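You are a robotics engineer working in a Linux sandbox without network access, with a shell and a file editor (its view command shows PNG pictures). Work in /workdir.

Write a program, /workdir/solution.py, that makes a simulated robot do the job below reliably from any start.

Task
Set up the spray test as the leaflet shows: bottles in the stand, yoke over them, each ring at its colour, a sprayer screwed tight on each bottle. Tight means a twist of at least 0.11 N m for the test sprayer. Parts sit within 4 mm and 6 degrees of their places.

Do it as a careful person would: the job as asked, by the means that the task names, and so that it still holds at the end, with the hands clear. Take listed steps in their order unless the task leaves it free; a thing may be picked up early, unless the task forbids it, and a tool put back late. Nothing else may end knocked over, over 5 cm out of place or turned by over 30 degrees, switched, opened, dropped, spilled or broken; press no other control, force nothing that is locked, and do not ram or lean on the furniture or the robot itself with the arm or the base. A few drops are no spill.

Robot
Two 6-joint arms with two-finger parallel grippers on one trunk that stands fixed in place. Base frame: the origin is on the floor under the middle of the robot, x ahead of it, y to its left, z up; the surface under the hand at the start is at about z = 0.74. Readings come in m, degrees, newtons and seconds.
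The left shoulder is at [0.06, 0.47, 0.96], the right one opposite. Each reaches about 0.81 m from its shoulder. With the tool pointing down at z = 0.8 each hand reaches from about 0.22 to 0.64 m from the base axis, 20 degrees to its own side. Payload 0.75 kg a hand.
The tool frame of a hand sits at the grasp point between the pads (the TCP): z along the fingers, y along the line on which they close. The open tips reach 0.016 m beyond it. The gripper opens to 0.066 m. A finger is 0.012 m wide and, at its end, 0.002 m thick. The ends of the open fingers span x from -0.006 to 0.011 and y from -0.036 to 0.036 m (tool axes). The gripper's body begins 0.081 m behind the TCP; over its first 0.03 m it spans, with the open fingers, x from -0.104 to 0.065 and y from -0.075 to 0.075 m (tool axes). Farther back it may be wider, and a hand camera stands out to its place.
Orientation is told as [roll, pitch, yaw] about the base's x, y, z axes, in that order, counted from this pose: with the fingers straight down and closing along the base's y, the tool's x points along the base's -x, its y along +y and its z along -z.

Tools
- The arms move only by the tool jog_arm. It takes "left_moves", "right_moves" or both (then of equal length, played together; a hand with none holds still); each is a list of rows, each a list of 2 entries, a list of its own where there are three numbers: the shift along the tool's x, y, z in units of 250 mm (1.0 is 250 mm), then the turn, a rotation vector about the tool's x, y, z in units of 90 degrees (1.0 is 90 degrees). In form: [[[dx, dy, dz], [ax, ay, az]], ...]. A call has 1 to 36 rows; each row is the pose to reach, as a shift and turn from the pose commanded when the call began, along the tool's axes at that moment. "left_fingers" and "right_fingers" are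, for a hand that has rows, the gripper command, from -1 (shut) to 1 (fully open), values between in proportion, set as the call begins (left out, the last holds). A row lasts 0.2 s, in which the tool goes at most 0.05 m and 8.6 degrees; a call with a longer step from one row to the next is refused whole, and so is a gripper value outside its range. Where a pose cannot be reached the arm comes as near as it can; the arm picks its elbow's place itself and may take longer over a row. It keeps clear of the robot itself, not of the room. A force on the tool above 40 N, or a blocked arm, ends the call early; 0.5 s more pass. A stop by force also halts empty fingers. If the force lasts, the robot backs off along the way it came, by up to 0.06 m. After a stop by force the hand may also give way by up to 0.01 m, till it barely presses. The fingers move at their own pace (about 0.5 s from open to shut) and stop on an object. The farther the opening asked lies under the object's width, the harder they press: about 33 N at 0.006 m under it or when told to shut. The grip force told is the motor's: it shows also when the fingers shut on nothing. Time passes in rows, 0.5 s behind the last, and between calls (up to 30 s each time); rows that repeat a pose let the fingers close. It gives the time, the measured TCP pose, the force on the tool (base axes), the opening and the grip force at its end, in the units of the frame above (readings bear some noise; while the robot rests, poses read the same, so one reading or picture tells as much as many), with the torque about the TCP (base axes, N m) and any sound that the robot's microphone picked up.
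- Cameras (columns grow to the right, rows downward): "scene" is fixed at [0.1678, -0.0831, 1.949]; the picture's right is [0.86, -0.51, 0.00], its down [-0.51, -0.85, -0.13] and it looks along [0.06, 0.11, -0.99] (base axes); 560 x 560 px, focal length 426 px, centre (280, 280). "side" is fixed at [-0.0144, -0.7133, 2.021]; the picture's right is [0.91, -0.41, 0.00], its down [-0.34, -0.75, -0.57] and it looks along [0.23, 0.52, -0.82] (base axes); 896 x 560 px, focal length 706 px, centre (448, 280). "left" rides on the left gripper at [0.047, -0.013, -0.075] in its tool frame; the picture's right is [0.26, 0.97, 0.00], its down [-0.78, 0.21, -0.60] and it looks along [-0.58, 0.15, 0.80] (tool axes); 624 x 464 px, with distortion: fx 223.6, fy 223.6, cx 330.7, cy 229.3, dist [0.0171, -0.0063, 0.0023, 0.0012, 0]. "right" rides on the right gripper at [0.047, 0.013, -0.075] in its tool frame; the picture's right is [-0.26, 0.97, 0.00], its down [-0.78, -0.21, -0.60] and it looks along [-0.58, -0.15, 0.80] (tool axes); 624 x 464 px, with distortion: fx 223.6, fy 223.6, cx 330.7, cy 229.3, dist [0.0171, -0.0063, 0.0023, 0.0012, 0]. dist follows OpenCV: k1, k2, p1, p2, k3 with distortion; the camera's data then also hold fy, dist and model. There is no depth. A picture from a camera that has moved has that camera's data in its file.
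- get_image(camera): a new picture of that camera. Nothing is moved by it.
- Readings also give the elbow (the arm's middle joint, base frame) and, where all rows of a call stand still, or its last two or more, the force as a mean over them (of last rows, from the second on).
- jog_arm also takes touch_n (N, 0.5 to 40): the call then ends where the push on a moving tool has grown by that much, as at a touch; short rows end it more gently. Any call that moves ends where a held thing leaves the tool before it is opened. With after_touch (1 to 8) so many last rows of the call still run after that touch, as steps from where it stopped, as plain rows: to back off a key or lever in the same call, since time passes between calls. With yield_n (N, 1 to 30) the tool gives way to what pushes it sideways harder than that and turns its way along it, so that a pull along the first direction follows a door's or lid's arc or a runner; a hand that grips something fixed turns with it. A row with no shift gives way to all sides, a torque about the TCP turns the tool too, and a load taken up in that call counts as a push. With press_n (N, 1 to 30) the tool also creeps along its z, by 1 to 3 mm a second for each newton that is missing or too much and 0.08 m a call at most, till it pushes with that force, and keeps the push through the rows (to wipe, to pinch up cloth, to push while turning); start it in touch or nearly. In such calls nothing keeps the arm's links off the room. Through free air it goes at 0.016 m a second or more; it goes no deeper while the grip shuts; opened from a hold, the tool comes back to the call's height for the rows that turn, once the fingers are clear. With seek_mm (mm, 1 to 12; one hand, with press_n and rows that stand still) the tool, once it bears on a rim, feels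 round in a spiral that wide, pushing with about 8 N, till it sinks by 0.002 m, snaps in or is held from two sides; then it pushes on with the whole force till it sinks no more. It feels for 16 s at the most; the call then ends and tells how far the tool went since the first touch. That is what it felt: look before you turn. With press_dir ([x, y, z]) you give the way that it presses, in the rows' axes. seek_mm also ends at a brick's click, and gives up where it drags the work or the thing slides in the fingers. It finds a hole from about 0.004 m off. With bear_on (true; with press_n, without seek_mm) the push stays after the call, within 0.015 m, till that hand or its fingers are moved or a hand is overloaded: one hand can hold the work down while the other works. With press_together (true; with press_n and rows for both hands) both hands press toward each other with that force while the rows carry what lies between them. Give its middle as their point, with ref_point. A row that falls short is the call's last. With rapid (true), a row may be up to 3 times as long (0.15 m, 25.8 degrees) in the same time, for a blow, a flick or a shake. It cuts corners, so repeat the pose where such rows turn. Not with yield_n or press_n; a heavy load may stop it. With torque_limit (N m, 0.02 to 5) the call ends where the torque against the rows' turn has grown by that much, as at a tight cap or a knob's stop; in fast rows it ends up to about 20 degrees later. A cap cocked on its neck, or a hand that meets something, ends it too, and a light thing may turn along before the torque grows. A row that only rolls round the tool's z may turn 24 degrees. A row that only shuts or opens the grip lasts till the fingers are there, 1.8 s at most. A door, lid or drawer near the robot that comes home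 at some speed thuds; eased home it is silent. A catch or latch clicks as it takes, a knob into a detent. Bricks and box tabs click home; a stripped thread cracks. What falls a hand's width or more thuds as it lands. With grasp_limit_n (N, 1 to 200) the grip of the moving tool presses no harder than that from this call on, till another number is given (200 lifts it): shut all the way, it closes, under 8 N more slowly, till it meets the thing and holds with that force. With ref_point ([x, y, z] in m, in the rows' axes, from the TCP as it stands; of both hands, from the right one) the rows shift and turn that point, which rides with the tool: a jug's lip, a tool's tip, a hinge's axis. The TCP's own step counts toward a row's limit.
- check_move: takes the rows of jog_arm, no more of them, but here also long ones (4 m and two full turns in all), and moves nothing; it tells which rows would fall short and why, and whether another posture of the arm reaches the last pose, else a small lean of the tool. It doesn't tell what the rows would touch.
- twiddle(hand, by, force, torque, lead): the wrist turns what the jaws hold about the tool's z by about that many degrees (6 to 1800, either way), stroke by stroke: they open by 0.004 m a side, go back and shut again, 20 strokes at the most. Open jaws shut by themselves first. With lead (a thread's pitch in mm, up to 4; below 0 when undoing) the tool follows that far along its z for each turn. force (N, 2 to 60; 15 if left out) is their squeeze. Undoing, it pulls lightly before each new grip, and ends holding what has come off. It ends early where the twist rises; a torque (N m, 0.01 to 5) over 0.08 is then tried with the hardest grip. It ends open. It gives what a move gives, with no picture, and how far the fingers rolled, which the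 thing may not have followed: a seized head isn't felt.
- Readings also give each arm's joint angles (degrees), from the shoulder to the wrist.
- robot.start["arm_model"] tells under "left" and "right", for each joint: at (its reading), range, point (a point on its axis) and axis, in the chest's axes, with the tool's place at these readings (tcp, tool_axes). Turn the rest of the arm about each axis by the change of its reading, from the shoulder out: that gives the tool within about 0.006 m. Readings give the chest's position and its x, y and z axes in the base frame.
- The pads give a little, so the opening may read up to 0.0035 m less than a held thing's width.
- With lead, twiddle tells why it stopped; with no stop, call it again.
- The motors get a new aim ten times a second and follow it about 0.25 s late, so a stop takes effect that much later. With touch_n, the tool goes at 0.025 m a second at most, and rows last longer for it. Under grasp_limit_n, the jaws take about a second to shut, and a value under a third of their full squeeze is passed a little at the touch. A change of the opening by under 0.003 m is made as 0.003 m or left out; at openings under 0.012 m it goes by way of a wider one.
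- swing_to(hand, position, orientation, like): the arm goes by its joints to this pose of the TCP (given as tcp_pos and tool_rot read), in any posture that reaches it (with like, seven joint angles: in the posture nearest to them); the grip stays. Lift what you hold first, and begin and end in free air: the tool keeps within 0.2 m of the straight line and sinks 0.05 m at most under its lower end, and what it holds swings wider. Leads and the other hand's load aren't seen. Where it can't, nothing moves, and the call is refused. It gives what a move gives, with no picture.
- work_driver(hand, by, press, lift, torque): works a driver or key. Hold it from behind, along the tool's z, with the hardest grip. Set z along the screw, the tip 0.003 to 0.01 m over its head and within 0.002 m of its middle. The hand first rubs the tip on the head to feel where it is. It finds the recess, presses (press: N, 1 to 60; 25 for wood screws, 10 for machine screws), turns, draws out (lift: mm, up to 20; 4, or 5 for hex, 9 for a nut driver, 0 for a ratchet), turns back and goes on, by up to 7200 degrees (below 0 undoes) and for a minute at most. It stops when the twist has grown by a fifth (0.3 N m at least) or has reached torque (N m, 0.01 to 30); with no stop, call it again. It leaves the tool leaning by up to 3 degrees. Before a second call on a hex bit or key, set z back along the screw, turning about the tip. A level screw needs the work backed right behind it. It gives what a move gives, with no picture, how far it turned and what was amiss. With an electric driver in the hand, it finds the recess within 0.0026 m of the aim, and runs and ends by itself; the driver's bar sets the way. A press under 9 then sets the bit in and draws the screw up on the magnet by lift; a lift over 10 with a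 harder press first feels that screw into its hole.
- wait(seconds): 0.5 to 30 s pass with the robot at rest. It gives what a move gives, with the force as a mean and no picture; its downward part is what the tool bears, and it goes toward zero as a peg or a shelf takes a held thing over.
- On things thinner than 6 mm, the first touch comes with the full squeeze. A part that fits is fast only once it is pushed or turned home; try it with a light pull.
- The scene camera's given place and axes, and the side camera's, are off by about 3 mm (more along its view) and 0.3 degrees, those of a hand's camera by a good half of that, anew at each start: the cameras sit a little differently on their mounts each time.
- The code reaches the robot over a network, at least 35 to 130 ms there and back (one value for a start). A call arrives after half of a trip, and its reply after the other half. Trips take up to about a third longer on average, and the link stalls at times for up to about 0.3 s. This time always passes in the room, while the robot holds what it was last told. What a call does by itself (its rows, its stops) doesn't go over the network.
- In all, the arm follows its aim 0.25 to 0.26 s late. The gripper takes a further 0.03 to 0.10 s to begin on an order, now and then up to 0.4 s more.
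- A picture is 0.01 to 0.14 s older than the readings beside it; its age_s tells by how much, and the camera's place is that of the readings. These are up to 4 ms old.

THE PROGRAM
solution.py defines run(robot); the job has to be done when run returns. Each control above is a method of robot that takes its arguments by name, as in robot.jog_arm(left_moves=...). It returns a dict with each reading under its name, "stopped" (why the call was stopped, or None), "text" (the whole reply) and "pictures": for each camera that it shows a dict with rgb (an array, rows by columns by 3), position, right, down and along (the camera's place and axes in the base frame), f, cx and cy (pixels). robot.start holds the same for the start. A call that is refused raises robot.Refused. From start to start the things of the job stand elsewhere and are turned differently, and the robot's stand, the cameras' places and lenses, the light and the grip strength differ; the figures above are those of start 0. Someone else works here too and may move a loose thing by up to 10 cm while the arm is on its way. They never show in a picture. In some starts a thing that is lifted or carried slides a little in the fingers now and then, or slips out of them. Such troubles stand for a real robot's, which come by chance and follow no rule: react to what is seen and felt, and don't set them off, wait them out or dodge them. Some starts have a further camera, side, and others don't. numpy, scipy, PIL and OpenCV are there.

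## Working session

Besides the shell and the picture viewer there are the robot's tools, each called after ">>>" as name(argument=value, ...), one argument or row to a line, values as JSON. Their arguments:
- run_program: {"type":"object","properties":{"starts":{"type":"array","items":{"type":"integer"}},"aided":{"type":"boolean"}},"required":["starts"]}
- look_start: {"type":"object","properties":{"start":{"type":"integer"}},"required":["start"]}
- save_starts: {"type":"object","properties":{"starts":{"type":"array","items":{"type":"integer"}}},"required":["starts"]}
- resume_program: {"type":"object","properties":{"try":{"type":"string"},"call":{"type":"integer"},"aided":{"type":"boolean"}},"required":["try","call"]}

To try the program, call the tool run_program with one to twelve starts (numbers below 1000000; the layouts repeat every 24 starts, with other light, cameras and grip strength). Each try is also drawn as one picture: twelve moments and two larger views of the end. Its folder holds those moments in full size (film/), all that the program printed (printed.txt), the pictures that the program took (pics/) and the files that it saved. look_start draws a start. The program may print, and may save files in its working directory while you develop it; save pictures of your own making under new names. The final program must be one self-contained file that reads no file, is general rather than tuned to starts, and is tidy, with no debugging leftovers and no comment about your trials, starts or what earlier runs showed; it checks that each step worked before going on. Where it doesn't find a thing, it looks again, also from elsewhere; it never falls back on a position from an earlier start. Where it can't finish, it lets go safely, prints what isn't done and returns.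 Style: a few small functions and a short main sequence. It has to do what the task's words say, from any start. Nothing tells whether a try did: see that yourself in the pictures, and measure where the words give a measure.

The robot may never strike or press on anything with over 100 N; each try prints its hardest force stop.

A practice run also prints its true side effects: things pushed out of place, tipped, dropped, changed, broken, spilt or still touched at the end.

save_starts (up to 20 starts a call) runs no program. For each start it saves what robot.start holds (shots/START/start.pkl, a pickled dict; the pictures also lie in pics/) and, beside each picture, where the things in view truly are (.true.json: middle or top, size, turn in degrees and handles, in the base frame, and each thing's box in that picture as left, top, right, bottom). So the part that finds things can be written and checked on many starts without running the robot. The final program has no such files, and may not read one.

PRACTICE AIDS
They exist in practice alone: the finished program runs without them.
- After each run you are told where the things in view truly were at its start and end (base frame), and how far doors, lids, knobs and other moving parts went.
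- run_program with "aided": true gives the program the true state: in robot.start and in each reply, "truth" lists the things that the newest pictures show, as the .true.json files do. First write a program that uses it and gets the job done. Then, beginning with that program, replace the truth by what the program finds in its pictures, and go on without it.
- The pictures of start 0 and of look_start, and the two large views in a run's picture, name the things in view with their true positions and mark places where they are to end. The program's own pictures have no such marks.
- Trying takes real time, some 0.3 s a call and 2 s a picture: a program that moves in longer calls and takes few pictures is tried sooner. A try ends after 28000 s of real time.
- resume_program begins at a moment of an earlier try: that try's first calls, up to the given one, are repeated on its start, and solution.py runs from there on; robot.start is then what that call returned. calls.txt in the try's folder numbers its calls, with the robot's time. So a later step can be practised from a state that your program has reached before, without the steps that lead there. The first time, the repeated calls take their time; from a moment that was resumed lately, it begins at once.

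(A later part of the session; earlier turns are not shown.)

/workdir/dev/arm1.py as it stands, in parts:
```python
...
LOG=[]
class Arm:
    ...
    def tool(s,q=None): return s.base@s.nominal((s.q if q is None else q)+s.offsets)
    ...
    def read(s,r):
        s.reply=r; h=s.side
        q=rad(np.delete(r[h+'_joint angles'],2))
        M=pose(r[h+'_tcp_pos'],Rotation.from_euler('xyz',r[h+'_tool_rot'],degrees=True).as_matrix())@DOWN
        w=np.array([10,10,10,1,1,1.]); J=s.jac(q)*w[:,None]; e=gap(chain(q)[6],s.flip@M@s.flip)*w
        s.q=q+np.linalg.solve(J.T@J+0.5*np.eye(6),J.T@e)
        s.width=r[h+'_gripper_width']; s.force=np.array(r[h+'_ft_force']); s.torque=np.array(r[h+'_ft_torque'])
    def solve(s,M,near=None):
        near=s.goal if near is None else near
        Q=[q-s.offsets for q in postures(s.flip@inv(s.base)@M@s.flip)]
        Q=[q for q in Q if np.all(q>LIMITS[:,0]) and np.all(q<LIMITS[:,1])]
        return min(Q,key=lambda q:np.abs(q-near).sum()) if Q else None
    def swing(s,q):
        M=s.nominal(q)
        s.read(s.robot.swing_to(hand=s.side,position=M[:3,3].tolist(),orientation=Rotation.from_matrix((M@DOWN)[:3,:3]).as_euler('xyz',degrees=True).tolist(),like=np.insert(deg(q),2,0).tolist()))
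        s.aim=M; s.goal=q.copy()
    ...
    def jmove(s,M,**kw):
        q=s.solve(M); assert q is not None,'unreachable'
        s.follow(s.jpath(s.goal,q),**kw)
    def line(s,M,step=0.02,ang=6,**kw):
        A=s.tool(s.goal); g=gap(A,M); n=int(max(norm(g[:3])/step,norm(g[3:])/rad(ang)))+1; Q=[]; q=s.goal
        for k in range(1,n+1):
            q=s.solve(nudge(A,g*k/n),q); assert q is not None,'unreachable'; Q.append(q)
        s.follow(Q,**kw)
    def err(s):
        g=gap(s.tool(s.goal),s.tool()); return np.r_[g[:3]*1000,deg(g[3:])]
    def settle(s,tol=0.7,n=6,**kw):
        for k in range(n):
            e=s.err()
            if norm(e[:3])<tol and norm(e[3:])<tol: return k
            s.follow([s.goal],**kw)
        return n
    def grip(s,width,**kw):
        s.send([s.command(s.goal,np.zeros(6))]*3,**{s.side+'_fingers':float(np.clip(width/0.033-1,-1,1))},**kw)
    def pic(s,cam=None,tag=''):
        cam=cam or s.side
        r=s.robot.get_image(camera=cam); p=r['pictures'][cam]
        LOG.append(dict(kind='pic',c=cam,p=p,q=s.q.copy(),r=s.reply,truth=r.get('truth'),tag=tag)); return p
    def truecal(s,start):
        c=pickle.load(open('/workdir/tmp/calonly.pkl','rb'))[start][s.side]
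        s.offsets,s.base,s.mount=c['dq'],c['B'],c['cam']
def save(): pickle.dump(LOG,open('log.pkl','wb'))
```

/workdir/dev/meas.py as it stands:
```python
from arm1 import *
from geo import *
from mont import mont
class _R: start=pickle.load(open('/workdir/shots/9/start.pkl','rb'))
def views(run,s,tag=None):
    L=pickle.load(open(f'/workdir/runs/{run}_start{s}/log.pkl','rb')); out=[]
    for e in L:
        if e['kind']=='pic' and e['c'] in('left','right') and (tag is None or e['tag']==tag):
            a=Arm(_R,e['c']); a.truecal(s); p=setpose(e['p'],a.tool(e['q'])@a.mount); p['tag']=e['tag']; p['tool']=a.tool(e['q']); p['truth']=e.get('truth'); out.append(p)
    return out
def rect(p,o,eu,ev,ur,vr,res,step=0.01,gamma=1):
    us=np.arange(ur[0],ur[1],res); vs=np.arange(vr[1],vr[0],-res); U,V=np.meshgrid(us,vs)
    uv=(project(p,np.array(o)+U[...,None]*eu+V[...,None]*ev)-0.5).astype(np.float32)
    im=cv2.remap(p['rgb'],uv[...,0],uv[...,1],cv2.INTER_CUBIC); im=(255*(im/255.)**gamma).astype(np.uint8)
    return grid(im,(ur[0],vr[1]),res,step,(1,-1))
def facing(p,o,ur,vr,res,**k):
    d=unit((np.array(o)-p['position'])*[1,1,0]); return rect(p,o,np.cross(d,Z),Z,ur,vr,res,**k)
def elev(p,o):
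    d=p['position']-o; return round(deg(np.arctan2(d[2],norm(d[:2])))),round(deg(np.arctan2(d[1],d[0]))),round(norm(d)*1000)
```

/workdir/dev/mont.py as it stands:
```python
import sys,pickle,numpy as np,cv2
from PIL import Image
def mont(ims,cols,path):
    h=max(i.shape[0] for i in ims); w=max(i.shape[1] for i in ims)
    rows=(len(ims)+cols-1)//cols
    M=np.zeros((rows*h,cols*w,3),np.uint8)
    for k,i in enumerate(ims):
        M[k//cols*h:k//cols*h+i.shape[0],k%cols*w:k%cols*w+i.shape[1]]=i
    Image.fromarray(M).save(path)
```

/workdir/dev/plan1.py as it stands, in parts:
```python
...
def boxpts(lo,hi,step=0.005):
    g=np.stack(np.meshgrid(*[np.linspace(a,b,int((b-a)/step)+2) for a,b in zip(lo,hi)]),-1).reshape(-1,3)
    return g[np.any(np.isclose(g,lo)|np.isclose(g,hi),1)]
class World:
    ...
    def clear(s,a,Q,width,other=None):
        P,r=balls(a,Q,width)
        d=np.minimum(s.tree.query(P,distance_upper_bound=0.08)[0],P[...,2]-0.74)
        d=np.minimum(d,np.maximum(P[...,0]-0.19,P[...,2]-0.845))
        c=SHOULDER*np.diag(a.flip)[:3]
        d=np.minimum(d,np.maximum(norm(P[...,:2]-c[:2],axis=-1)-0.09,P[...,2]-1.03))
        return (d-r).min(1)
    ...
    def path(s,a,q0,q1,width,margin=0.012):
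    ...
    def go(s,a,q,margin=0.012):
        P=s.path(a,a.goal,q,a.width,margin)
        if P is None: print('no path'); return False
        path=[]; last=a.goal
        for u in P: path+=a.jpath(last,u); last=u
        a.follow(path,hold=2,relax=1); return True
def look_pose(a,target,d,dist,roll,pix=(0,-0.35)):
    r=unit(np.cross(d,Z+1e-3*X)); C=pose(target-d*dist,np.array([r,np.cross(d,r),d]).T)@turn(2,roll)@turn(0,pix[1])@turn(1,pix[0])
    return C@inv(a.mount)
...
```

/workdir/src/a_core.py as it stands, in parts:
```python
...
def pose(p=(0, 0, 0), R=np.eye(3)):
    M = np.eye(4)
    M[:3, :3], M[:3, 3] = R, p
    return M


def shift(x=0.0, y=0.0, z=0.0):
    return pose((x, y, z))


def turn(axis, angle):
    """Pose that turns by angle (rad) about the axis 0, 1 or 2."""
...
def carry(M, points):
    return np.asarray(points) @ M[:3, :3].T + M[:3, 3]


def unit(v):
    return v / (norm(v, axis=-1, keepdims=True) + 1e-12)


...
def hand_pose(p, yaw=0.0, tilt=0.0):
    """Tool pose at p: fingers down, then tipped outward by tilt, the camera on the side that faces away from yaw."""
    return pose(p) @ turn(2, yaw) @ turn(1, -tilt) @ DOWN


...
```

```bash
cd /workdir/dev; ls ../runs | tail -2; cat > /tmp/a.py <<'E'
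import sys,glob; sys.path.insert(0,'/workdir/dev')
from meas import *
run=sorted(glob.glob('/workdir/runs/*_start57'))[-1].split('/')[-1][:3]
V=views(run,57,'spr'); o=np.array([.42,-.303,.88]); V.sort(key=lambda p:elev(p,o)[0]); print([(k,elev(p,o)) for k,p in enumerate(V)])
o=np.array([.42,-.303,.74])
side=sorted(V,key=lambda p:-abs(unit(p['position']-[.42,-.303,.88])[1]))[:3]
front=sorted(V,key=lambda p:-abs(unit(p['position']-[.42,-.303,.88])[0]))[:2]
top=sorted(V,key=lambda p:-abs(unit(p['position']-[.42,-.303,.88])[2]))[:1]
ims=[rect(p,o,X,Z,(-.06,.05),(.09,.19),0.0002) for p in side]+[rect(p,o,Y,Z,(-.055,.055),(.09,.19),0.0002) for p in front]+[rect(p,o+[0,0,.177],X,Y,(-.06,.05),(-.05,.05),0.0002) for p in top]
print([elev(p,o+[0,0,.14]) for p in side+front+top])
mont(ims,3,'/workdir/tmp/a.png')
E
python /tmp/a.py
```

```text
010_start9
011_start57
[(0, (-4, 132, 158)), (1, (-2, 109, 152)), (2, (7, -46, 159)), (3, (7, -173, 180)), (4, (8, -99, 138)), (5, (10, 85, 146)), (6, (17, -130, 159)), (7, (28, 151, 140)), (8, (30, -86, 141)), (9, (31, 19, 155)), (10, (36, 67, 156)), (11, (38, 113, 148)), (12, (41, -106, 143)), (13, (42, -141, 152)), (14, (50, 92, 140)), (15, (52, -59, 135)), (16, (56, 166, 149)), (17, (56, -8, 151)), (18, (61, -109, 139)), (19, (67, 68, 130)), (20, (80, -18, 147))]
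[(10, 85, 146), (8, -99, 138), (-2, 109, 152), (7, -173, 180), (31, 19, 155), (80, -18, 147)]
```

View /workdir/tmp/a.png

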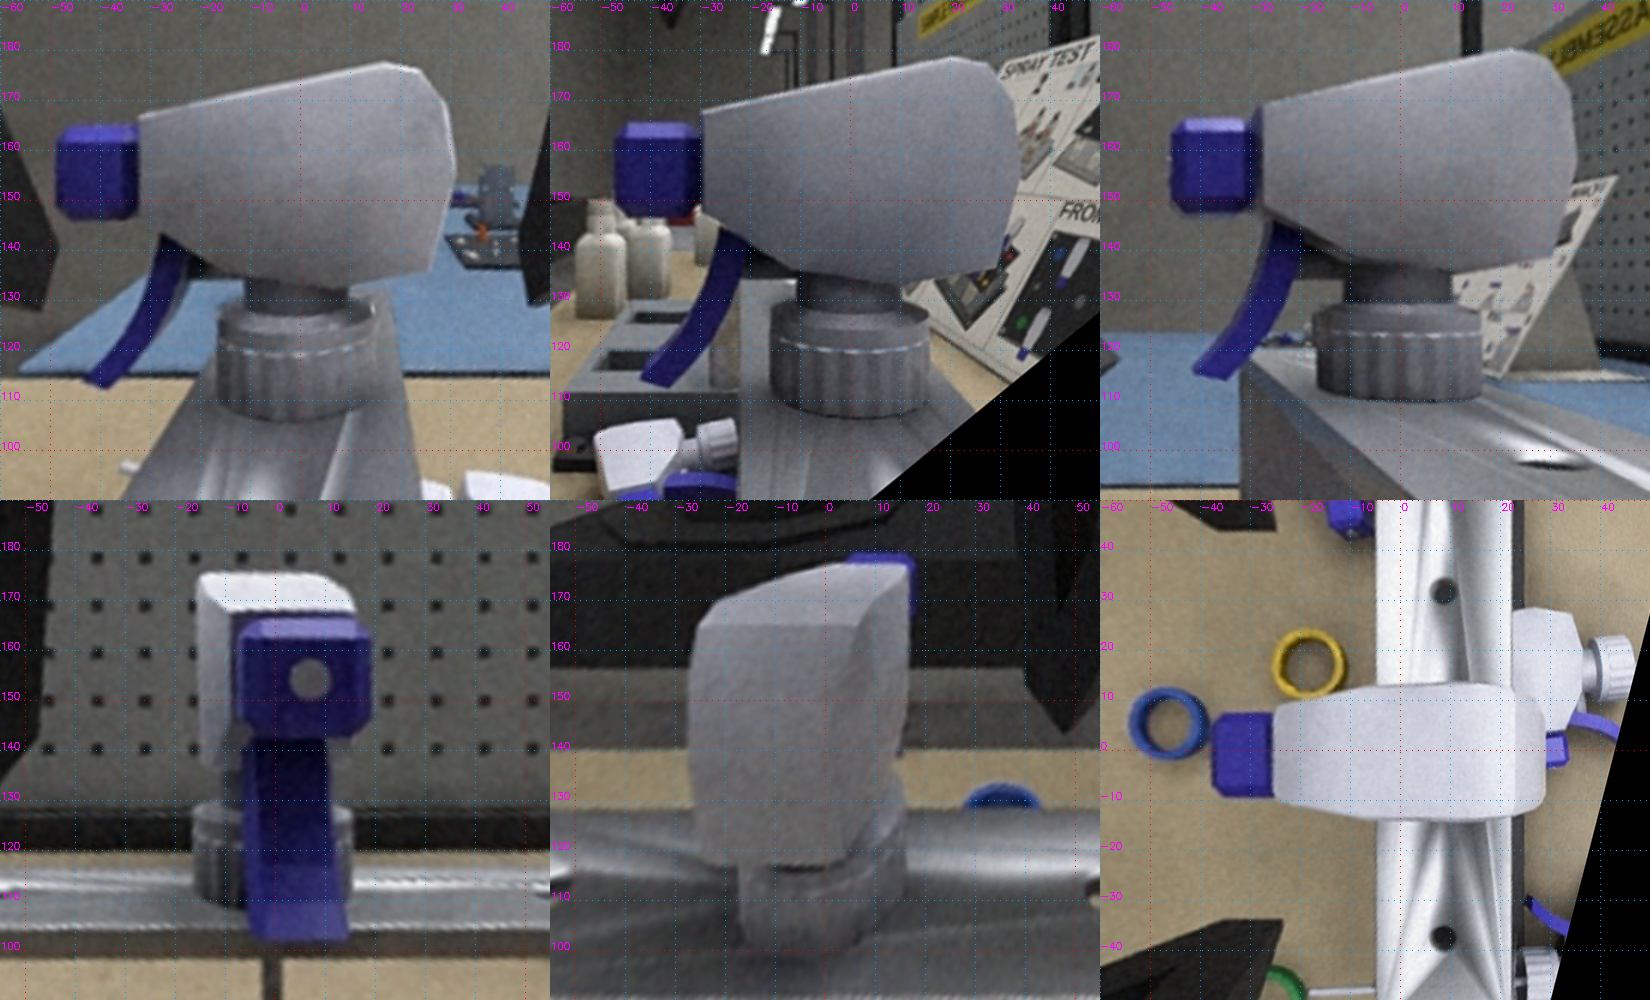

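```bash
cd /workdir/dev
cat > exp1.py <<'E'
from plan1 import *
def cyl(r,z0,z1,step=0.004):
    a=np.linspace(0,2*np.pi,int(2*np.pi*r/step)+4,endpoint=False); z=np.linspace(z0,z1,int((z1-z0)/step)+2)
    return np.array([(r*np.cos(u),r*np.sin(u),v) for u in a for v in z])
PTS=dict(bottle=np.vstack([boxpts((-.022,-.022,0),(.022,.022,.075)),cyl(.0135,.075,.114)]),
  yoke=np.vstack([boxpts((-.082,-.112,0),(.082,.112,.005)),cyl(.01,.005,.04)]),ring=cyl(.0185,0,.01),
  sprayer=np.vstack([cyl(.016,0,.024),cyl(.002,-.095,0),boxpts((-.03,-.014,.024),(.031,.014,.062)),boxpts((.03,-.009,.003),(.045,.009,.053))]))
S=np.array([.390,.030,0])
POCK=dict(green=S+[-.054,.054,0],yellow=S+[-.054,-.054,0],blue=S+[.054,.054,0],red=S+[.054,-.054,0])
HOME=rad([0,0,90,0,60,0])
class Exp:
    def __init__(s,robot,start=9):
        s.robot=robot; s.L,s.R=Arm(robot,'left'),Arm(robot,'right'); s.L.truecal(start); s.R.truecal(start)
        s.fixed=[boxpts((.58,-.1,.74),(.8,.35,1.01),.01),boxpts((.304,-.095,.74),(.476,.155,.77))]+[cyl(.009,.77,.845)+[.39,y,0] for y in(.131,-.071)]+[boxpts((.395,-.42,.74),(.445,-.13,.852))]
        s.fixed+=[boxpts((c[0]-.08,c[1]-.04,.74),(c[0]+.08,c[1]+.04,.79),.01) for c in((.413,-.138),(.512,-.255),(.43,-.395))]
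        s.T={}
        for k,(x,y,a) in enumerate(((.261,.228,180),(.298,.303,-94),(.257,.374,176),(.355,.538,-4))): s.T['bottle%d'%k]=shift(x,y,.74)@turn(2,rad(a))
        s.T['yoke']=shift(.445,.327,.74)@turn(2,rad(-6))
        for k,p in dict(blue=(.262,-.277),red=(.256,-.108),green=(.313,-.422),yellow=(.335,-.247)).items(): s.T['ring '+k]=shift(*p,.74)
        s.T['sprayer']=shift(.42,-.303,.852)@turn(2,np.pi)
    def world(s,skip=None):
        return World(s.fixed+[carry(M,PTS[[k for k in PTS if n.startswith(k)][0]]) for n,M in s.T.items() if n!=skip])
    def park(s,a): s.world().go(a,a.solve(hand_pose((0.3,0.5 if a is s.L else -0.5,1.1)),HOME))
    def truth(s,word,near,cam='scene'):
        r=s.robot.get_image(camera=cam); LOG.append(dict(kind='pic',c=cam,p=r['pictures'][cam],q=None,r=r,tag='truth',truth=r['truth']))
        T=[t for t in r['truth'] if word in t['name']]
        if T:
            t=min(T,key=lambda t:norm(np.array(t['centre'])[:2]-near[:2])); print('   truth',t['name'],t['centre'],t['yaw'],t['tilt']); return t
    def choose(s,a,name,goals,z,width,tilts=(0,10,20,30,40,50),yaws=range(0,360,15),up=.04):
        W=s.world(name); best=None
        for t in tilts:
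            for y in yaws:
                for f in(0,np.pi):
                    G=hand_pose((0,0,z),rad(y),rad(t))@turn(2,f); P=s.T[name]@G
                    q=a.solve(P,HOME); qu=a.solve(shift(z=up)@P,HOME)
                    if q is None or qu is None: continue
                    c=W.clear(a,[q,qu],width).min()
                    if c<.0005: continue
                    for g in goals:
                        u=a.solve(g@G,HOME); uu=a.solve(shift(z=up)@g@G,HOME)
                        if u is None or uu is None: continue
                        c2=W.clear(a,[u,uu],width).min()
                        cost=t*.03+.3*np.abs(q-u)[3:].sum()+.3*abs(q[5])+.3*abs(u[5])+abs(q[3])+abs(u[3])-min(c,c2,.01)*200
                        if c2>.0005 and(best is None or cost<best[0]): best=(cost,G,g,t,y,f,c,c2)
        print(name,'grasp',best and best[3:]); return best and best[1:3]
    def rep(s,a,tag): print('  ',tag,'err',a.err(),'F',a.force,'T',a.torque,'w',a.width,a.reply[a.side+'_gripper_force'],[l for l in a.reply['text'].split('\n') if 'sound' in l or 'hear' in l])
    def pick(s,a,name,G,width,up,**kw):
        P=s.T[name]@G; a.grip(width)
        s.world().go(a,a.solve(P@shift(z=-.05),HOME),.004); a.pic(tag='pre '+name)
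        a.line(P@shift(z=-.012)); a.line(P,step=.006,hold=2,relax=1); a.settle(n=2,hold=2,relax=1); s.rep(a,'at')
        a.grip(0,**kw); s.rep(a,'shut'); a.pic(tag='shut '+name)
        a.line(shift(z=.01)@P,step=.005); s.rep(a,'lift'); a.line(shift(z=up)@P); a.pic(tag='held '+name)
    def place(s,a,name,G,goal,width,zs,over=-.003):
        P=goal@G; a.jmove(shift(z=zs[0])@P)
        for z in zs[1:]:
            a.line(shift(z=z)@P,step=.008,hold=2,relax=1); s.rep(a,'z %.3f'%z)
            if z==zs[1]: a.settle(n=3,hold=2,relax=1); a.pic(tag='over '+name)
        a.line(shift(z=over)@P,step=.004,hold=2,learn=0); s.rep(a,'press'); a.goal=a.q.copy()
        a.grip(width); s.rep(a,'open'); a.line(a.tool()@shift(z=-.05)); s.T[name]=goal
E
cat > ../solution.py <<'E'
import sys; sys.path.insert(0,'/workdir/dev')
from exp1 import *
def run(robot):
    e=Exp(robot); L,R=e.L,e.R
    try:
        L.swing(L.solve(hand_pose((0.3,0.5,1.1)))); R.swing(R.solve(hand_pose((0.3,-0.5,1.1))))
        for k,col in enumerate(('red','yellow','blue','green')):
            n='bottle%d'%k
            G,g=e.choose(L,n,[pose(POCK[col]+[0,0,.749])@turn(2,i*np.pi/2) for i in range(4)],.098,.045,up=.07)
            e.pick(L,n,G,.045,.15 if L.solve(shift(z=.15)@e.T[n]@G) is not None else .13)
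            L.jmove(shift(z=.14)@pose(POCK['green']+[0,0,.749],g[:3,:3])@G)
            if col in('red','yellow'): L.jmove(shift(z=.07)@pose(S+[0,0,.749],g[:3,:3])@G)
            e.place(L,n,G,g,.045,(.07,.028,.018,.01,.003))
            e.truth('bottle',g[:3,3])
        g=pose(S+[0,0,.831])
        G,g=e.choose(L,'yoke',[g],.034,.04,up=.06)
        e.pick(L,'yoke',G,.04,.16)
        e.place(L,'yoke',G,g,.04,(.06,.04,.028,.018,.01,.003))
        e.park(L); e.truth('yoke',S)
    finally: save()
E
```

```text
(no output)
```

>>> run_program(
  starts=[9],
  aided=true,
)

```text
start 9: the program ran to its end; ended at 183 s after 128 calls; force stops 0; side effects: none; picture: runs/012_start9/film.png
truly, at the start (base frame, m): neck yoke middle [0.445, 0.327, 0.76], turned -96.0 degrees; square test bottle middle [0.355, 0.538, 0.797], turned -4.0 degrees; blue lane ring middle [0.262, -0.277, 0.745], turned -71.0 degrees; square test bottle middle [0.257, 0.374, 0.797], turned 176.0 degrees; red lane ring middle [0.256, -0.108, 0.745], turned -117.0 degrees; square test bottle middle [0.298, 0.303, 0.797], turned -94.0 degrees; green lane ring middle [0.313, -0.422, 0.745], turned -84.0 degrees; square test bottle middle [0.261, 0.228, 0.797], turned 180.0 degrees; yellow lane ring middle [0.335, -0.247, 0.745], turned -62.0 degrees; test sprayer middle [0.413, -0.138, 0.765], turned -161.0 degrees; test sprayer middle [0.512, -0.255, 0.754], turned 0.0 degrees; test sprayer middle [0.413, -0.303, 0.837], turned -90.0 degrees; test sprayer middle [0.43, -0.395, 0.771], turned 11.0 degrees
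truly, at the end (base frame, m): neck yoke middle [0.391, 0.029, 0.853], turned -90.0 degrees; square test bottle middle [0.337, 0.084, 0.807], turned -90.0 degrees; blue lane ring middle [0.262, -0.277, 0.745], turned -71.0 degrees; square test bottle middle [0.445, 0.085, 0.807], turned 180.0 degrees; red lane ring middle [0.256, -0.108, 0.745], turned -117.0 degrees; square test bottle middle [0.337, -0.025, 0.807], turned -90.0 degrees; green lane ring middle [0.313, -0.422, 0.745], turned -84.0 degrees; square test bottle middle [0.445, -0.024, 0.807], turned 180.0 degrees; yellow lane ring middle [0.335, -0.247, 0.745], turned -62.0 degrees; test sprayer middle [0.413, -0.138, 0.765], turned -161.0 degrees; test sprayer middle [0.512, -0.255, 0.754], turned 0.0 degrees; test sprayer middle [0.413, -0.303, 0.837], turned -90.0 degrees; test sprayer middle [0.43, -0.395, 0.771], turned 11.0 degrees
 0.32  0.15 -0.08] F [ 0.3 -0.6 -1.3] T [0.03 0.03 0.02] w 0.0453 0.1 []
   truth square test bottle [0.445, 0.085, 0.807] 180.0 0
bottle3 grasp (0, 30, 0, np.float64(0.06610402648035345), np.float64(0.027285591467955915))
   at err [-0.12  0.02  0.17  0.02  0.09 -0.2 ] F [ 1.1 -0.5  0.1] T [-0.04  0.05  0.06] w 0.0453 0.1 []
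   shut err [-0.11  0.41  0.16  0.13  0.08  0.19] F [1.3 1.1 0.2] T [-0.05  0.11  0.03] w 0.0242 23.0 []
   lift err [-0.8   0.35  0.24  0.17 -0.07 -0.04] F [ 0.4 -0.2 -2.8] T [ 0.04 -0.09 -0.01] w 0.0242 23.0 []
   z 0.028 err [ 0.32  1.22  0.8   0.17 -0.06 -0.14] F [-1.1  1.6 -0.3] T [-0.09 -0.01  0.04] w 0.0242 22.6 []
   z 0.018 err [-0.   -0.12  0.61 -0.05 -0.05 -0.02] F [ 0.8 -0.1 -0.8] T [ 0.03 -0.05  0.01] w 0.0242 22.4 []
   z 0.010 err [-0.49 -0.13  0.02  0.    0.04 -0.16] F [-0.5  1.  -1. ] T [-0.02 -0.02 -0.02] w 0.0242 23.0 []
   z 0.003 err [ 0.21 -0.15  0.24 -0.02  0.02  0.11] F [ 0.  -0.5 -0.2] T [-0.01 -0.02  0.  ] w 0.0242 22.9 []
   press err [ 0.56 -0.79  3.68 -0.27 -0.34  0.07] F [-1.  -0.5 13.1] T [-0.02  0.01  0.  ] w 0.0242 23.0 []
   open err [-0.61  0.54 -2.84  0.25  0.29 -0.01] F [-1.2  0.8 -1.6] T [-0.07 -0.12  0.  ] w 0.045 0.1 []
   truth square test bottle [0.337, 0.084, 0.807] -90.0 0
yoke grasp (0, 135, 3.141592653589793, np.float64(0.018499999999999794), np.float64(0.03106500661962836))
   at err [-0.38  0.16 -0.44 -0.04  0.07 -0.12] F [ 0.3 -0.3 -1.3] T [-0.03 -0.07 -0.02] w 0.04 0.0 []
   shut err [-0.5   0.06 -0.45 -0.06  0.11 -0.21] F [ 0.2 -0.2  0. ] T [-0.01 -0.09  0.01] w 0.0195 22.9 []
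   lift err [-2.58  1.46 -3.29  0.35  0.59 -0.16] F [-0.4  0.9 -4.9] T [-0.03 -0.06  0.02] w 0.0195 23.0 []
   z 0.040 err [-0.7   0.25 -0.52  0.11  0.14 -0.06] F [-2.9  4.1 -3.8] T [-0.1  -0.05 -0.03] w 0.0195 23.0 []
   z 0.028 err [-0.74  0.35 -5.56  0.49  0.41 -0.15] F [ 1.4 -2.1 -1.3] T [-0.09  0.04 -0.02] w 0.0195 23.3 []
   z 0.018 err [-0.97  0.02 -0.53  0.25  0.32 -0.08] F [-2.3  4.3 -3.6] T [-0.05 -0.06 -0.03] w 0.0195 22.9 []
   z 0.010 err [-0.89 -0.21  0.5  -0.14 -0.01 -0.07] F [-3.1  1.5 -3.3] T [-0.06 -0.02  0.02] w 0.0195 23.3 []
   z 0.003 err [-0.87 -0.66  7.72 -0.27 -0.06 -0.14] F [-3.4  3.6  1.2] T [ 0.13  0.22 -0.02] w 0.0195 22.6 []
   press err [ 0.15 -1.26 11.12 -0.9  -0.55  0.1 ] F [-3.8  3.9 19.9] T [0.14 0.14 0.  ] w 0.0195 22.9 []
   open err [-0.93  0.84 -8.77  0.53  0.43 -0.05] F [ 1.8 -4.2 -0.1] T [ 0.09  0.09 -0.01] w 0.0403 0.1 []
   truth neck yoke [0.391, 0.029, 0.853] -90.0 0
```

```bash
cd /workdir/dev; head -42 ../runs/012_start9/printed.txt | cut -c1-150; tail -3 ../runs/012_start9/calls.txt | cut -c1-200; cat > /tmp/a.py <<'E'
import sys,glob; sys.path.insert(0,'/workdir/dev')
from meas import *
V=views('012',9); print([p['tag'] for p in V])
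mont([V[k]['rgb'] for k in(0,1,3,12,13,15,16,17,19)],3,'/workdir/tmp/a.png')
E
python /tmp/a.py
```

```text
bottle0 grasp (20, 135, 0, np.float64(0.01669183828143701), np.float64(0.027216187867380746))
   at err [-0.14  0.99 -0.02  0.13  0.28  0.38] F [ 0.3 -0.9 -0.2] T [ 0.01 -0.01 -0.03] w 0.045 0.2 []
   shut err [ 0.45  0.37  0.22  0.01 -0.02  0.52] F [ 0.8 -1.3 -0.1] T [ 0.02  0.04 -0.01] w 0.0239 23.1 []
   lift err [ 0.72  0.19  1.79 -0.29 -0.43  0.15] F [ 0.3  0.1 -3.5] T [-0.09 -0.05  0.  ] w 0.0239 23.1 []
   z 0.028 err [ 0.77  0.06  2.   -0.06 -0.1  -0.13] F [-0.7  0.6 -0.8] T [ 0.01 -0.01  0.  ] w 0.0239 22.8 []
   z 0.018 err [-0.66 -0.15  0.14  0.02 -0.1  -0.  ] F [ 2.8 -3.2  0.8] T [ 0.07  0.05 -0.02] w 0.0239 22.8 []
   z 0.010 err [-0.66 -0.08 -0.16 -0.05 -0.03  0.13] F [ 0.3 -0.7 -0.9] T [0.03 0.03 0.  ] w 0.0239 23.0 []
   z 0.003 err [ 0.13 -1.38  2.86 -0.25 -0.19  0.09] F [ 0.5 -3.2  1.1] T [ 0.14  0.17 -0.01] w 0.0239 22.9 []
   press err [ 0.86 -2.82  8.71 -0.7  -0.52  0.03] F [-1.1  1.3 14.8] T [0.22 0.15 0.01] w 0.0239 23.1 []
   open err [-1.    1.1  -7.97  0.52  0.43  0.01] F [ 3.3 -4.   0.5] T [ 0.12  0.06 -0.01] w 0.045 0.0 []
   truth square test bottle [0.445, -0.024, 0.807] 180.0 0
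bottle1 grasp (0, 30, 0, np.float64(0.04857479677547891), np.float64(0.048126622188615006))
   at err [-0.11 -0.05 -0.34  0.1   0.27 -0.25] F [ 1.1 -1.  -1.4] T [-0.04 -0.04  0.03] w 0.045 0.0 []
   shut err [ 0.09  0.32 -0.32  0.24  0.15  0.17] F [1.2 0.3 0.1] T [-0.02  0.01  0.01] w 0.0242 22.4 []
   lift err [-2.04  1.4  -0.5   0.27  0.32  0.24] F [ 0.5  0.7 -2.9] T [-0.1  -0.11 -0.04] w 0.0242 22.7 []
   z 0.028 err [ 0.87  0.18  0.89 -0.09 -0.14  0.  ] F [-1.7  4.4 -1. ] T [-0.11 -0.04  0.  ] w 0.0242 22.3 []
   z 0.018 err [ 0.1   0.1  -0.72  0.17  0.09  0.06] F [-1.2  4.  -1.7] T [-0.07  0.   -0.01] w 0.0242 22.5 []
   z 0.010 err [-0.27 -0.61  0.62 -0.17 -0.1  -0.01] F [-0.3  1.9 -0.4] T [-0.08 -0.05  0.02] w 0.0242 22.4 []
   z 0.003 err [-0.45 -0.03  1.21 -0.06 -0.03 -0.06] F [-2.2  4.8 -1.2] T [-0.1  -0.02 -0.02] w 0.0242 21.9 []
   press err [ 0.32 -1.7   2.95 -0.43 -0.21 -0.09] F [ 1.2 -3.3 13.2] T [ 0.11  0.1  -0.05] w 0.0242 22.6 []
   open err [-0.29  0.8  -2.54  0.33  0.19  0.01] F [-0.4  3.4 -0.8] T [-0.02 -0.05  0.  ] w 0.0453 0.1 []
   truth square test bottle [0.337, -0.025, 0.807] -90.0 0
bottle2 grasp (0, 150, 0, np.float64(0.02350000000000003), np.float64(0.02439045937407213))
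   at err [-0.25 -0.1  -0.07  0.16 -0.02 -0.11] F [ 1.4 -0.7  0. ] T [ 0.   -0.02 -0.04] w 0.0453 0.0 []
   shut err [-0.16 -0.1  -0.07  0.15 -0.03  0.19] F [ 0.4 -0.2 -0.1] T [0.04 0.07 0.  ] w 0.0242 23.0 []
   lift err [-1.55  0.54 -0.29  0.07 -0.18  0.15] F [ 0.5  0.2 -3.6] T [-0.07 -0.07  0.01] w 0.0242 22.6 []
   z 0.028 err [ 1.28 -0.81  2.32 -0.31 -0.28  0.04] F [-0.8  0.4 -0.3] T [-0.08 -0.07 -0.01] w 0.0242 22.2 []
   z 0.018 err [ 0.1  -0.07  0.49 -0.03  0.03 -0.07] F [ 2.  -1.7 -0.8] T [ 0.07  0.08 -0.04] w 0.0242 22.0 []
   z 0.010 err [ 0.32  0.03 -2.07  0.04 -0.02  0.08] F [-1.  -0.1 -0.5] T [-0.17 -0.07  0.03] w 0.0242 22.0 []
   z 0.003 err [-0.14 -0.27  0.56 -0.24 -0.16 -0.05] F [-0.4  1.1 -0.8] T [-0.06 -0.09 -0.03] w 0.0242 22.6 []
   press err [ 0.26 -0.2   2.95 -0.1  -0.12 -0.06] F [-0.9  0.7  8.2] T [0.15 0.11 0.  ] w 0.0242 22.2 []
   open err [-0.29  1.   -1.72  0.32  0.15 -0.08] F [ 0.3 -0.6 -1.3] T [0.03 0.03 0.02] w 0.0453 0.1 []
   truth square test bottle [0.445, 0.085, 0.807] 180.0 0
bottle3 grasp (0, 30, 0, np.float64(0.06610402648035345), np.float64(0.027285591467955915))
   at err [-0.12  0.02  0.17  0.02  0.09 -0.2 ] F [ 1.1 -0.5  0.1] T [-0.04  0.05  0.06] w 0.0453 0.1 []
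   shut err [-0.11  0.41  0.16  0.13  0.08  0.19] F [1.3 1.1 0.2] T [-0.05  0.11  0.03] w 0.0242 23.0 []
   lift err [-0.8   0.35  0.24  0.17 -0.07 -0.04] F [ 0.4 -0.2 -2.8] T [ 0.04 -0.09 -0.01] w 0.0242 23.0 []
   z 0.028 err [ 0.32  1.22  0.8   0.17 -0.06 -0.14] F [-1.1  1.6 -0.3] T [-0.09 -0.01  0.04] w 0.0242 22.6 []
   z 0.018 err [-0.   -0.12  0.61 -0.05 -0.05 -0.02] F [ 0.8 -0.1 -0.8] T [ 0.03 -0.05  0.01] w 0.0242 22.4 []
   z 0.010 err [-0.49 -0.13  0.02  0.    0.04 -0.16] F [-0.5  1.  -1. ] T [-0.02 -0.02 -0.02] w 0.0242 23.0 []
   z 0.003 err [ 0.21 -0.15  0.24 -0.02  0.02  0.11] F [ 0.  -0.5 -0.2] T [-0.01 -0.02  0.  ] w 0.0242 22.9 []
   press err [ 0.56 -0.79  3.68 -0.27 -0.34  0.07] F [-1.  -0.5 13.1] T [-0.02  0.01  0.  ] w 0.0242 23.0 []
126 177.7 s jog_arm
127 182.5 s jog_arm
128 182.6 s get_image
['pre bottle0', 'shut bottle0', 'held bottle0', 'over bottle0', 'pre bottle1', 'shut bottle1', 'held bottle1', 'over bottle1', 'pre bottle2', 'shut bottle2', 'held bottle2', 'over bottle2', 'pre bottle3', 'shut bottle3', 'held bottle3', 'over bottle3', 'pre yoke', 'shut yoke', 'held yoke', 'over yoke']
```

View /workdir/tmp/a.png

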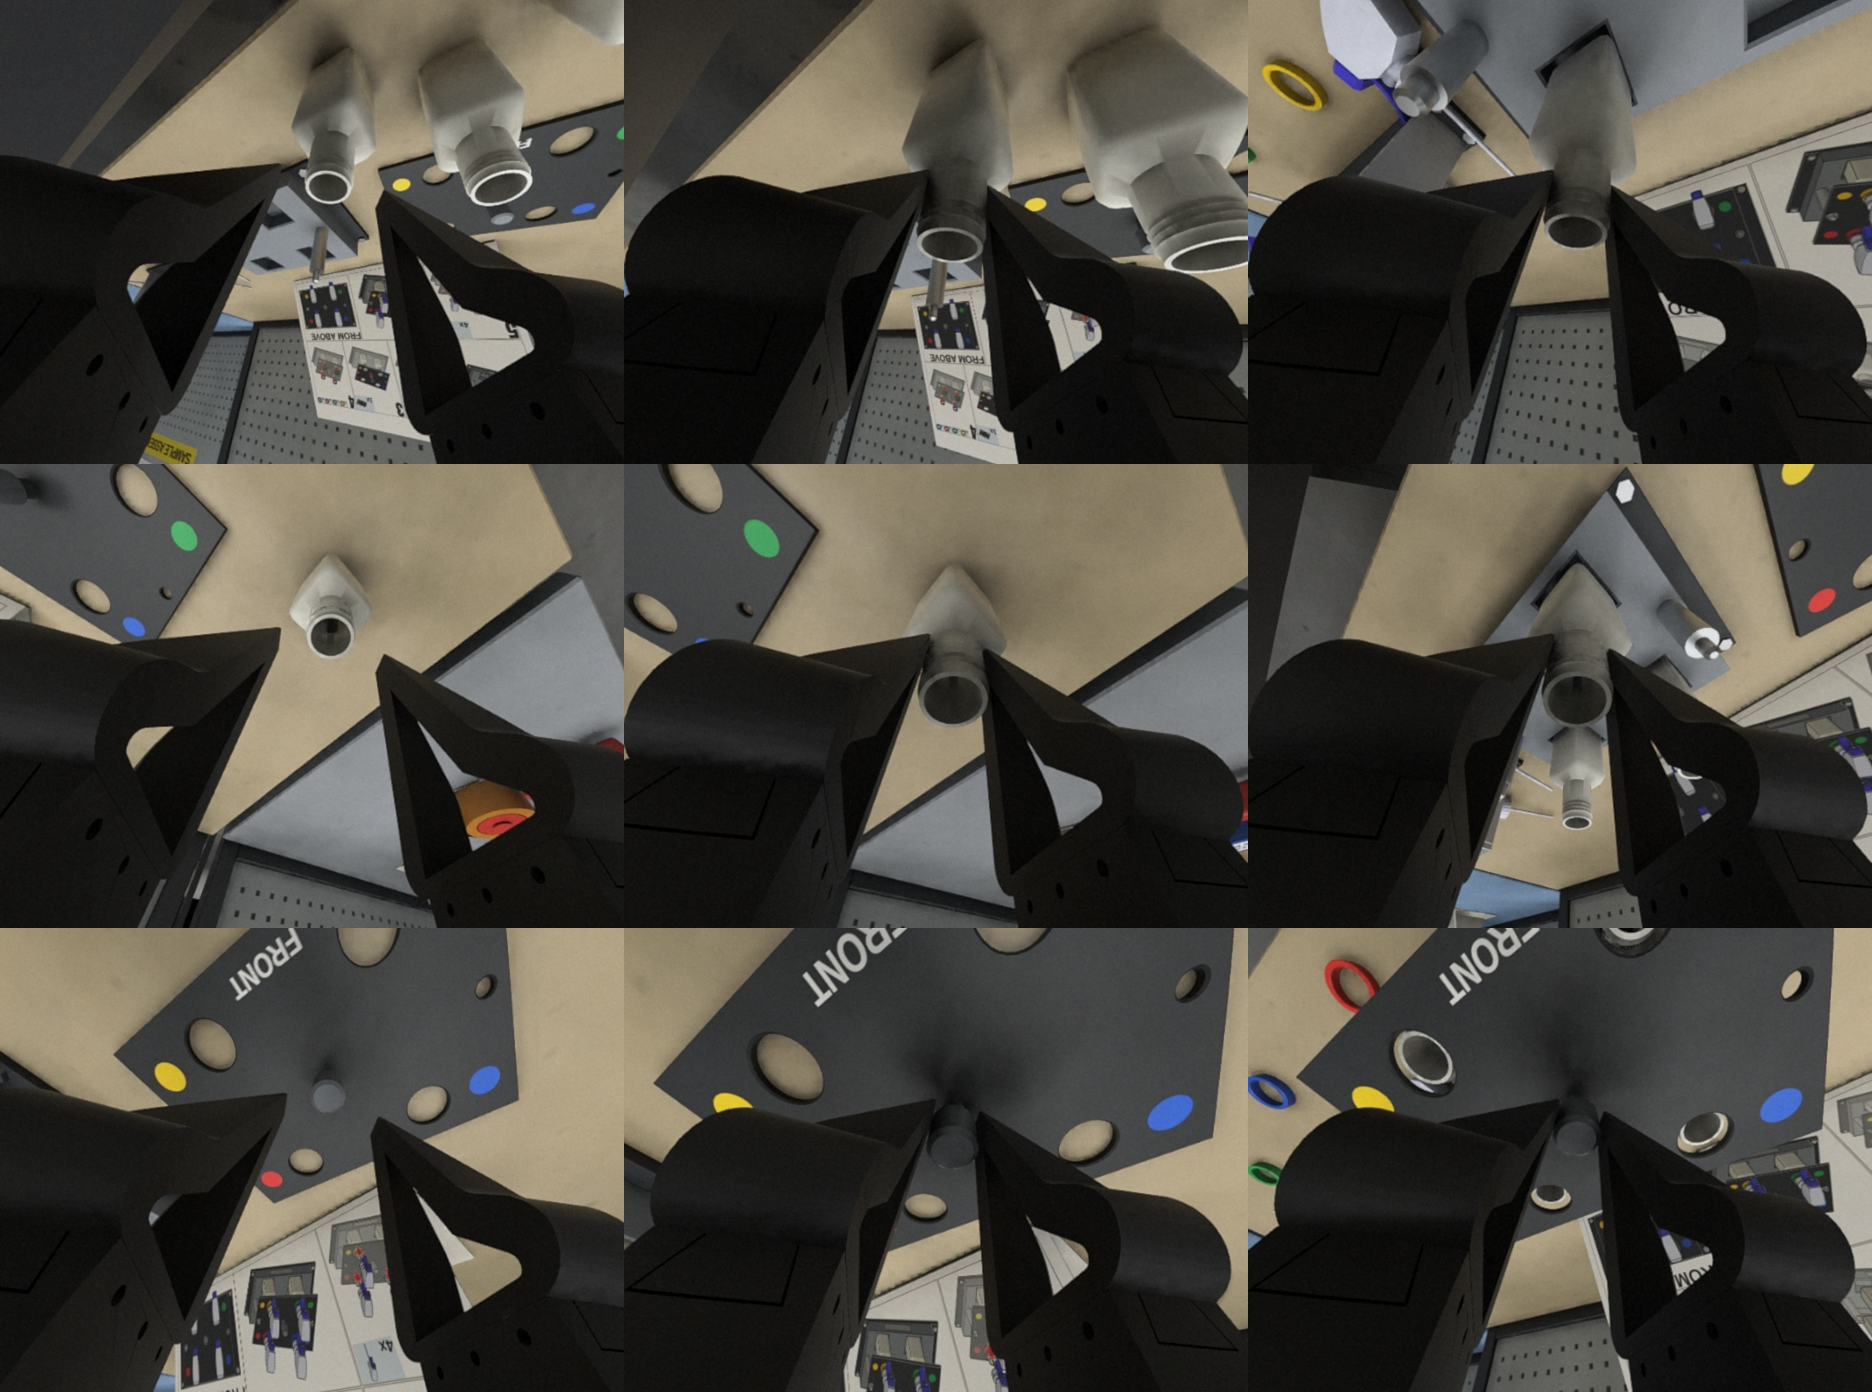

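```bash
cd /workdir/dev; python - <<'E'
s=open('exp1.py').read()
s=s.replace("S=np.array([.390,.030,0])","S=np.array([.3907,.030,0])")
s+='''
    def after_yoke(s):
        for k,col in enumerate(('red','yellow','blue','green')): s.T['bottle%d'%k]=pose(POCK[col]+[0,0,.75])
        s.T['yoke']=pose(S+[0,0,.833])
'''
open('exp1.py','w').write(s)
E
cat > ../solution.py <<'E'
import sys; sys.path.insert(0,'/workdir/dev')
from exp1 import *
def run(robot):
    robot.start=robot.wait(seconds=.5)
    e=Exp(robot); L,R=e.L,e.R; e.after_yoke()
    try:
        L.swing(L.solve(hand_pose((0.3,0.5,1.1)))); R.swing(R.solve(hand_pose((0.3,-0.5,1.1))))
        for col in ('blue','green','red','yellow'):
            n='ring '+col
            G,g=e.choose(R,n,[pose(POCK[col]+[0,0,.8375])@turn(2,i*np.pi/6) for i in range(12)],.0195,.055,up=.045)
            G=shift(z=.005)@G@shift(z=-.0125)@inv(pose((0,0,0))) ; G[:3,3]=np.array([0,0,.0065])-G[:3,2]*.012
            e.pick(R,n,G,.055,.18)
            e.place(R,n,G,g,.05,(.045,.032,.022,.012,.004),over=.001)
            e.truth(n.split()[1],g[:3,3])
        e.park(R)
        G=hand_pose((0,0,.050),0)
        e.pick(R,'sprayer',G,.05,.112)
        g=pose(POCK['yellow']+[0,0,.864])@turn(2,np.pi)
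        R.jmove(shift(z=.102)@g@G)
        for z in (.08,.04,.015,.005):
            R.line(shift(z=z)@g@G,hold=2,relax=1); e.rep(R,'z %.3f'%z)
        R.settle(); R.pic(tag='over')
        L.jmove(look_pose(L,POCK['yellow']+[0,0,.865],unit(np.array([.35,-1,-.3])),.18,np.pi)) if 0 else None
        for z in (0,-.003,-.006,-.009,-.012,-.015):
            R.line(shift(z=z)@g@G,hold=2,learn=0); e.rep(R,'z %.3f'%z)
            if R.force[2]>9: break
        R.pic(tag='on')
    finally: save()
E
```

```text
(no output)
```

>>> resume_program(
  try="012_start9",
  call=127,
  aided=true,
)

```text
start 9: the program ran to its end; ended at 370 s after 130 calls; force stops 0; side effects: sr sprayer is still touched; picture: runs/013_start9/film.png
truly, at the start (base frame, m): neck yoke middle [0.445, 0.327, 0.76], turned -96.0 degrees; square test bottle middle [0.355, 0.538, 0.797], turned -4.0 degrees; blue lane ring middle [0.262, -0.277, 0.745], turned -71.0 degrees; square test bottle middle [0.257, 0.374, 0.797], turned 176.0 degrees; red lane ring middle [0.256, -0.108, 0.745], turned -117.0 degrees; square test bottle middle [0.298, 0.303, 0.797], turned -94.0 degrees; green lane ring middle [0.313, -0.422, 0.745], turned -84.0 degrees; square test bottle middle [0.261, 0.228, 0.797], turned 180.0 degrees; yellow lane ring middle [0.335, -0.247, 0.745], turned -62.0 degrees; test sprayer middle [0.413, -0.138, 0.765], turned -161.0 degrees; test sprayer middle [0.512, -0.255, 0.754], turned 0.0 degrees; test sprayer middle [0.413, -0.303, 0.837], turned -90.0 degrees; test sprayer middle [0.43, -0.395, 0.771], turned 11.0 degrees
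truly, at the end (base frame, m): neck yoke middle [0.39, 0.029, 0.853], turned -90.0 degrees; square test bottle middle [0.337, 0.083, 0.807], turned -90.0 degrees; blue lane ring middle [0.444, 0.085, 0.844], turned 79.0 degrees; square test bottle middle [0.444, 0.085, 0.807], turned 180.0 degrees; red lane ring middle [0.445, -0.025, 0.844], turned -174.0 degrees; square test bottle middle [0.336, -0.023, 0.807], turned -90.0 degrees; green lane ring middle [0.338, 0.083, 0.844], turned -24.0 degrees; square test bottle middle [0.445, -0.024, 0.807], turned 180.0 degrees; yellow lane ring middle [0.337, -0.024, 0.844], turned -32.0 degrees; test sprayer middle [0.413, -0.138, 0.765], turned -161.0 degrees; test sprayer middle [0.512, -0.255, 0.754], turned 0.0 degrees; test sprayer middle [0.329, -0.023, 0.841], turned -90.0 degrees; test sprayer middle [0.43, -0.395, 0.771], turned 11.0 degrees; leaflet middle [0.669, 0.127, 0.873], turned -85.0 degrees
505 0.0 []
   truth red lane ring [0.445, -0.025, 0.844] -174.0 0
ring yellow grasp (0, 0, 0, np.float64(0.0034999999999996353), np.float64(0.003550426506369888))
   at err [ 0.12  0.1  -0.3   0.05 -0.1   0.2 ] F [ 0.8  0.3 -1.1] T [ 0.07 -0.08  0.01] w 0.0555 0.1 []
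   shut err [-0.38  0.2  -0.21  0.07  0.03  0.29] F [-0.8  1.5 -0.3] T [-0.02  0.02  0.01] w 0.036 23.3 []
   lift err [-0.72 -0.38  0.76 -0.08  0.13  0.26] F [ 0.4  0.7 -3.3] T [ 0.07 -0.07  0.  ] w 0.036 22.6 []
   z 0.032 err [-0.44  0.89  1.47  0.18 -0.17  0.12] F [-0.6 -0.8 -0.2] T [ 0.05 -0.03 -0.01] w 0.036 23.3 []
   z 0.022 err [ 0.32  0.09  0.92  0.04 -0.14  0.15] F [1.1 1.1 0.4] T [-0.11  0.    0.01] w 0.036 23.2 []
   z 0.012 err [ 0.51  0.8   0.68  0.22 -0.14  0.1 ] F [ 1.1 -0.5 -0.6] T [ 0.1  -0.06  0.01] w 0.036 23.7 []
   z 0.004 err [ 0.   -0.48 -0.23 -0.18 -0.03  0.2 ] F [-0.1  0.8 -0.2] T [-0.03  0.07 -0.01] w 0.036 23.3 []
   press err [-0.04 -0.21 -0.34 -0.12 -0.02  0.21] F [-0.7 -0.7  2. ] T [ 0.01 -0.06 -0.02] w 0.036 23.2 []
   open err [ 0.39 -0.22 -0.9  -0.03 -0.15  0.02] F [1.9 3.6 0.3] T [-0.07  0.07 -0.04] w 0.0499 0.2 []
   truth yellow lane ring [0.337, -0.024, 0.844] -32.0 0
   at err [-0.23 -0.38  0.21 -0.08 -0.04  0.26] F [ 0.  -0.6 -1. ] T [ 0.07 -0.06 -0.05] w 0.0499 0.0 []
   shut err [-0.13 -0.39  0.4  -0.1  -0.07  0.26] F [-1.2 -0.3  0.5] T [ 0.07 -0.09 -0.03] w 0.0264 22.9 []
   lift err [ 0.58 -0.19  0.65  0.05 -0.38 -0.07] F [ 0.   0.1 -2.6] T [ 0.03 -0.09  0.  ] w 0.0264 22.6 []
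   z 0.080 err [ 1.53  0.61 -1.23 -0.19 -0.06  0.03] F [2.3 5.2 2.4] T [0.   0.06 0.02] w 0.0264 23.4 []
   z 0.040 err [ 0.21 -0.4  -6.4  -0.42  0.15  0.09] F [ 0.6  1.3 -0.6] T [ 0.09 -0.01  0.05] w 0.0264 23.2 []
   z 0.015 err [-0.19 -0.91 -2.02 -0.11 -0.05  0.11] F [ 0.4 -0.4 -1.1] T [ 0.11 -0.04 -0.03] w 0.0264 23.0 []
   z 0.005 err [ 0.37  0.46  4.94  0.3  -0.23  0.06] F [2.  2.7 0.2] T [-0.06  0.03 -0.01] w 0.0264 23.3 []
   z 0.000 err [-0.19 -0.69 -2.38 -0.43  0.26 -0.26] F [-1.1 -2.1 -0.1] T [-0.05 -0.05 -0.01] w 0.0264 23.1 []
   z -0.003 err [ 0.5  -0.08  0.79 -0.03 -0.02 -0.03] F [ 3.4  3.7 -1.5] T [-0.01  0.02 -0.04] w 0.0264 22.9 []
   z -0.006 err [-0.1  -0.11 -1.02 -0.09 -0.01  0.01] F [1.5 0.5 1.3] T [-0.08  0.06  0.03] w 0.0264 22.8 []
   z -0.009 err [-0.13 -0.05  0.89 -0.16  0.07  0.01] F [-1.4 -1.3  4.3] T [-0.09  0.04  0.04] w 0.0264 23.5 []
   z -0.012 err [ 0.76  0.31  3.97  0.08 -0.05 -0.01] F [-0.9 -0.4  9.5] T [-0.28  0.1  -0.04] w 0.0264 22.9 []
```

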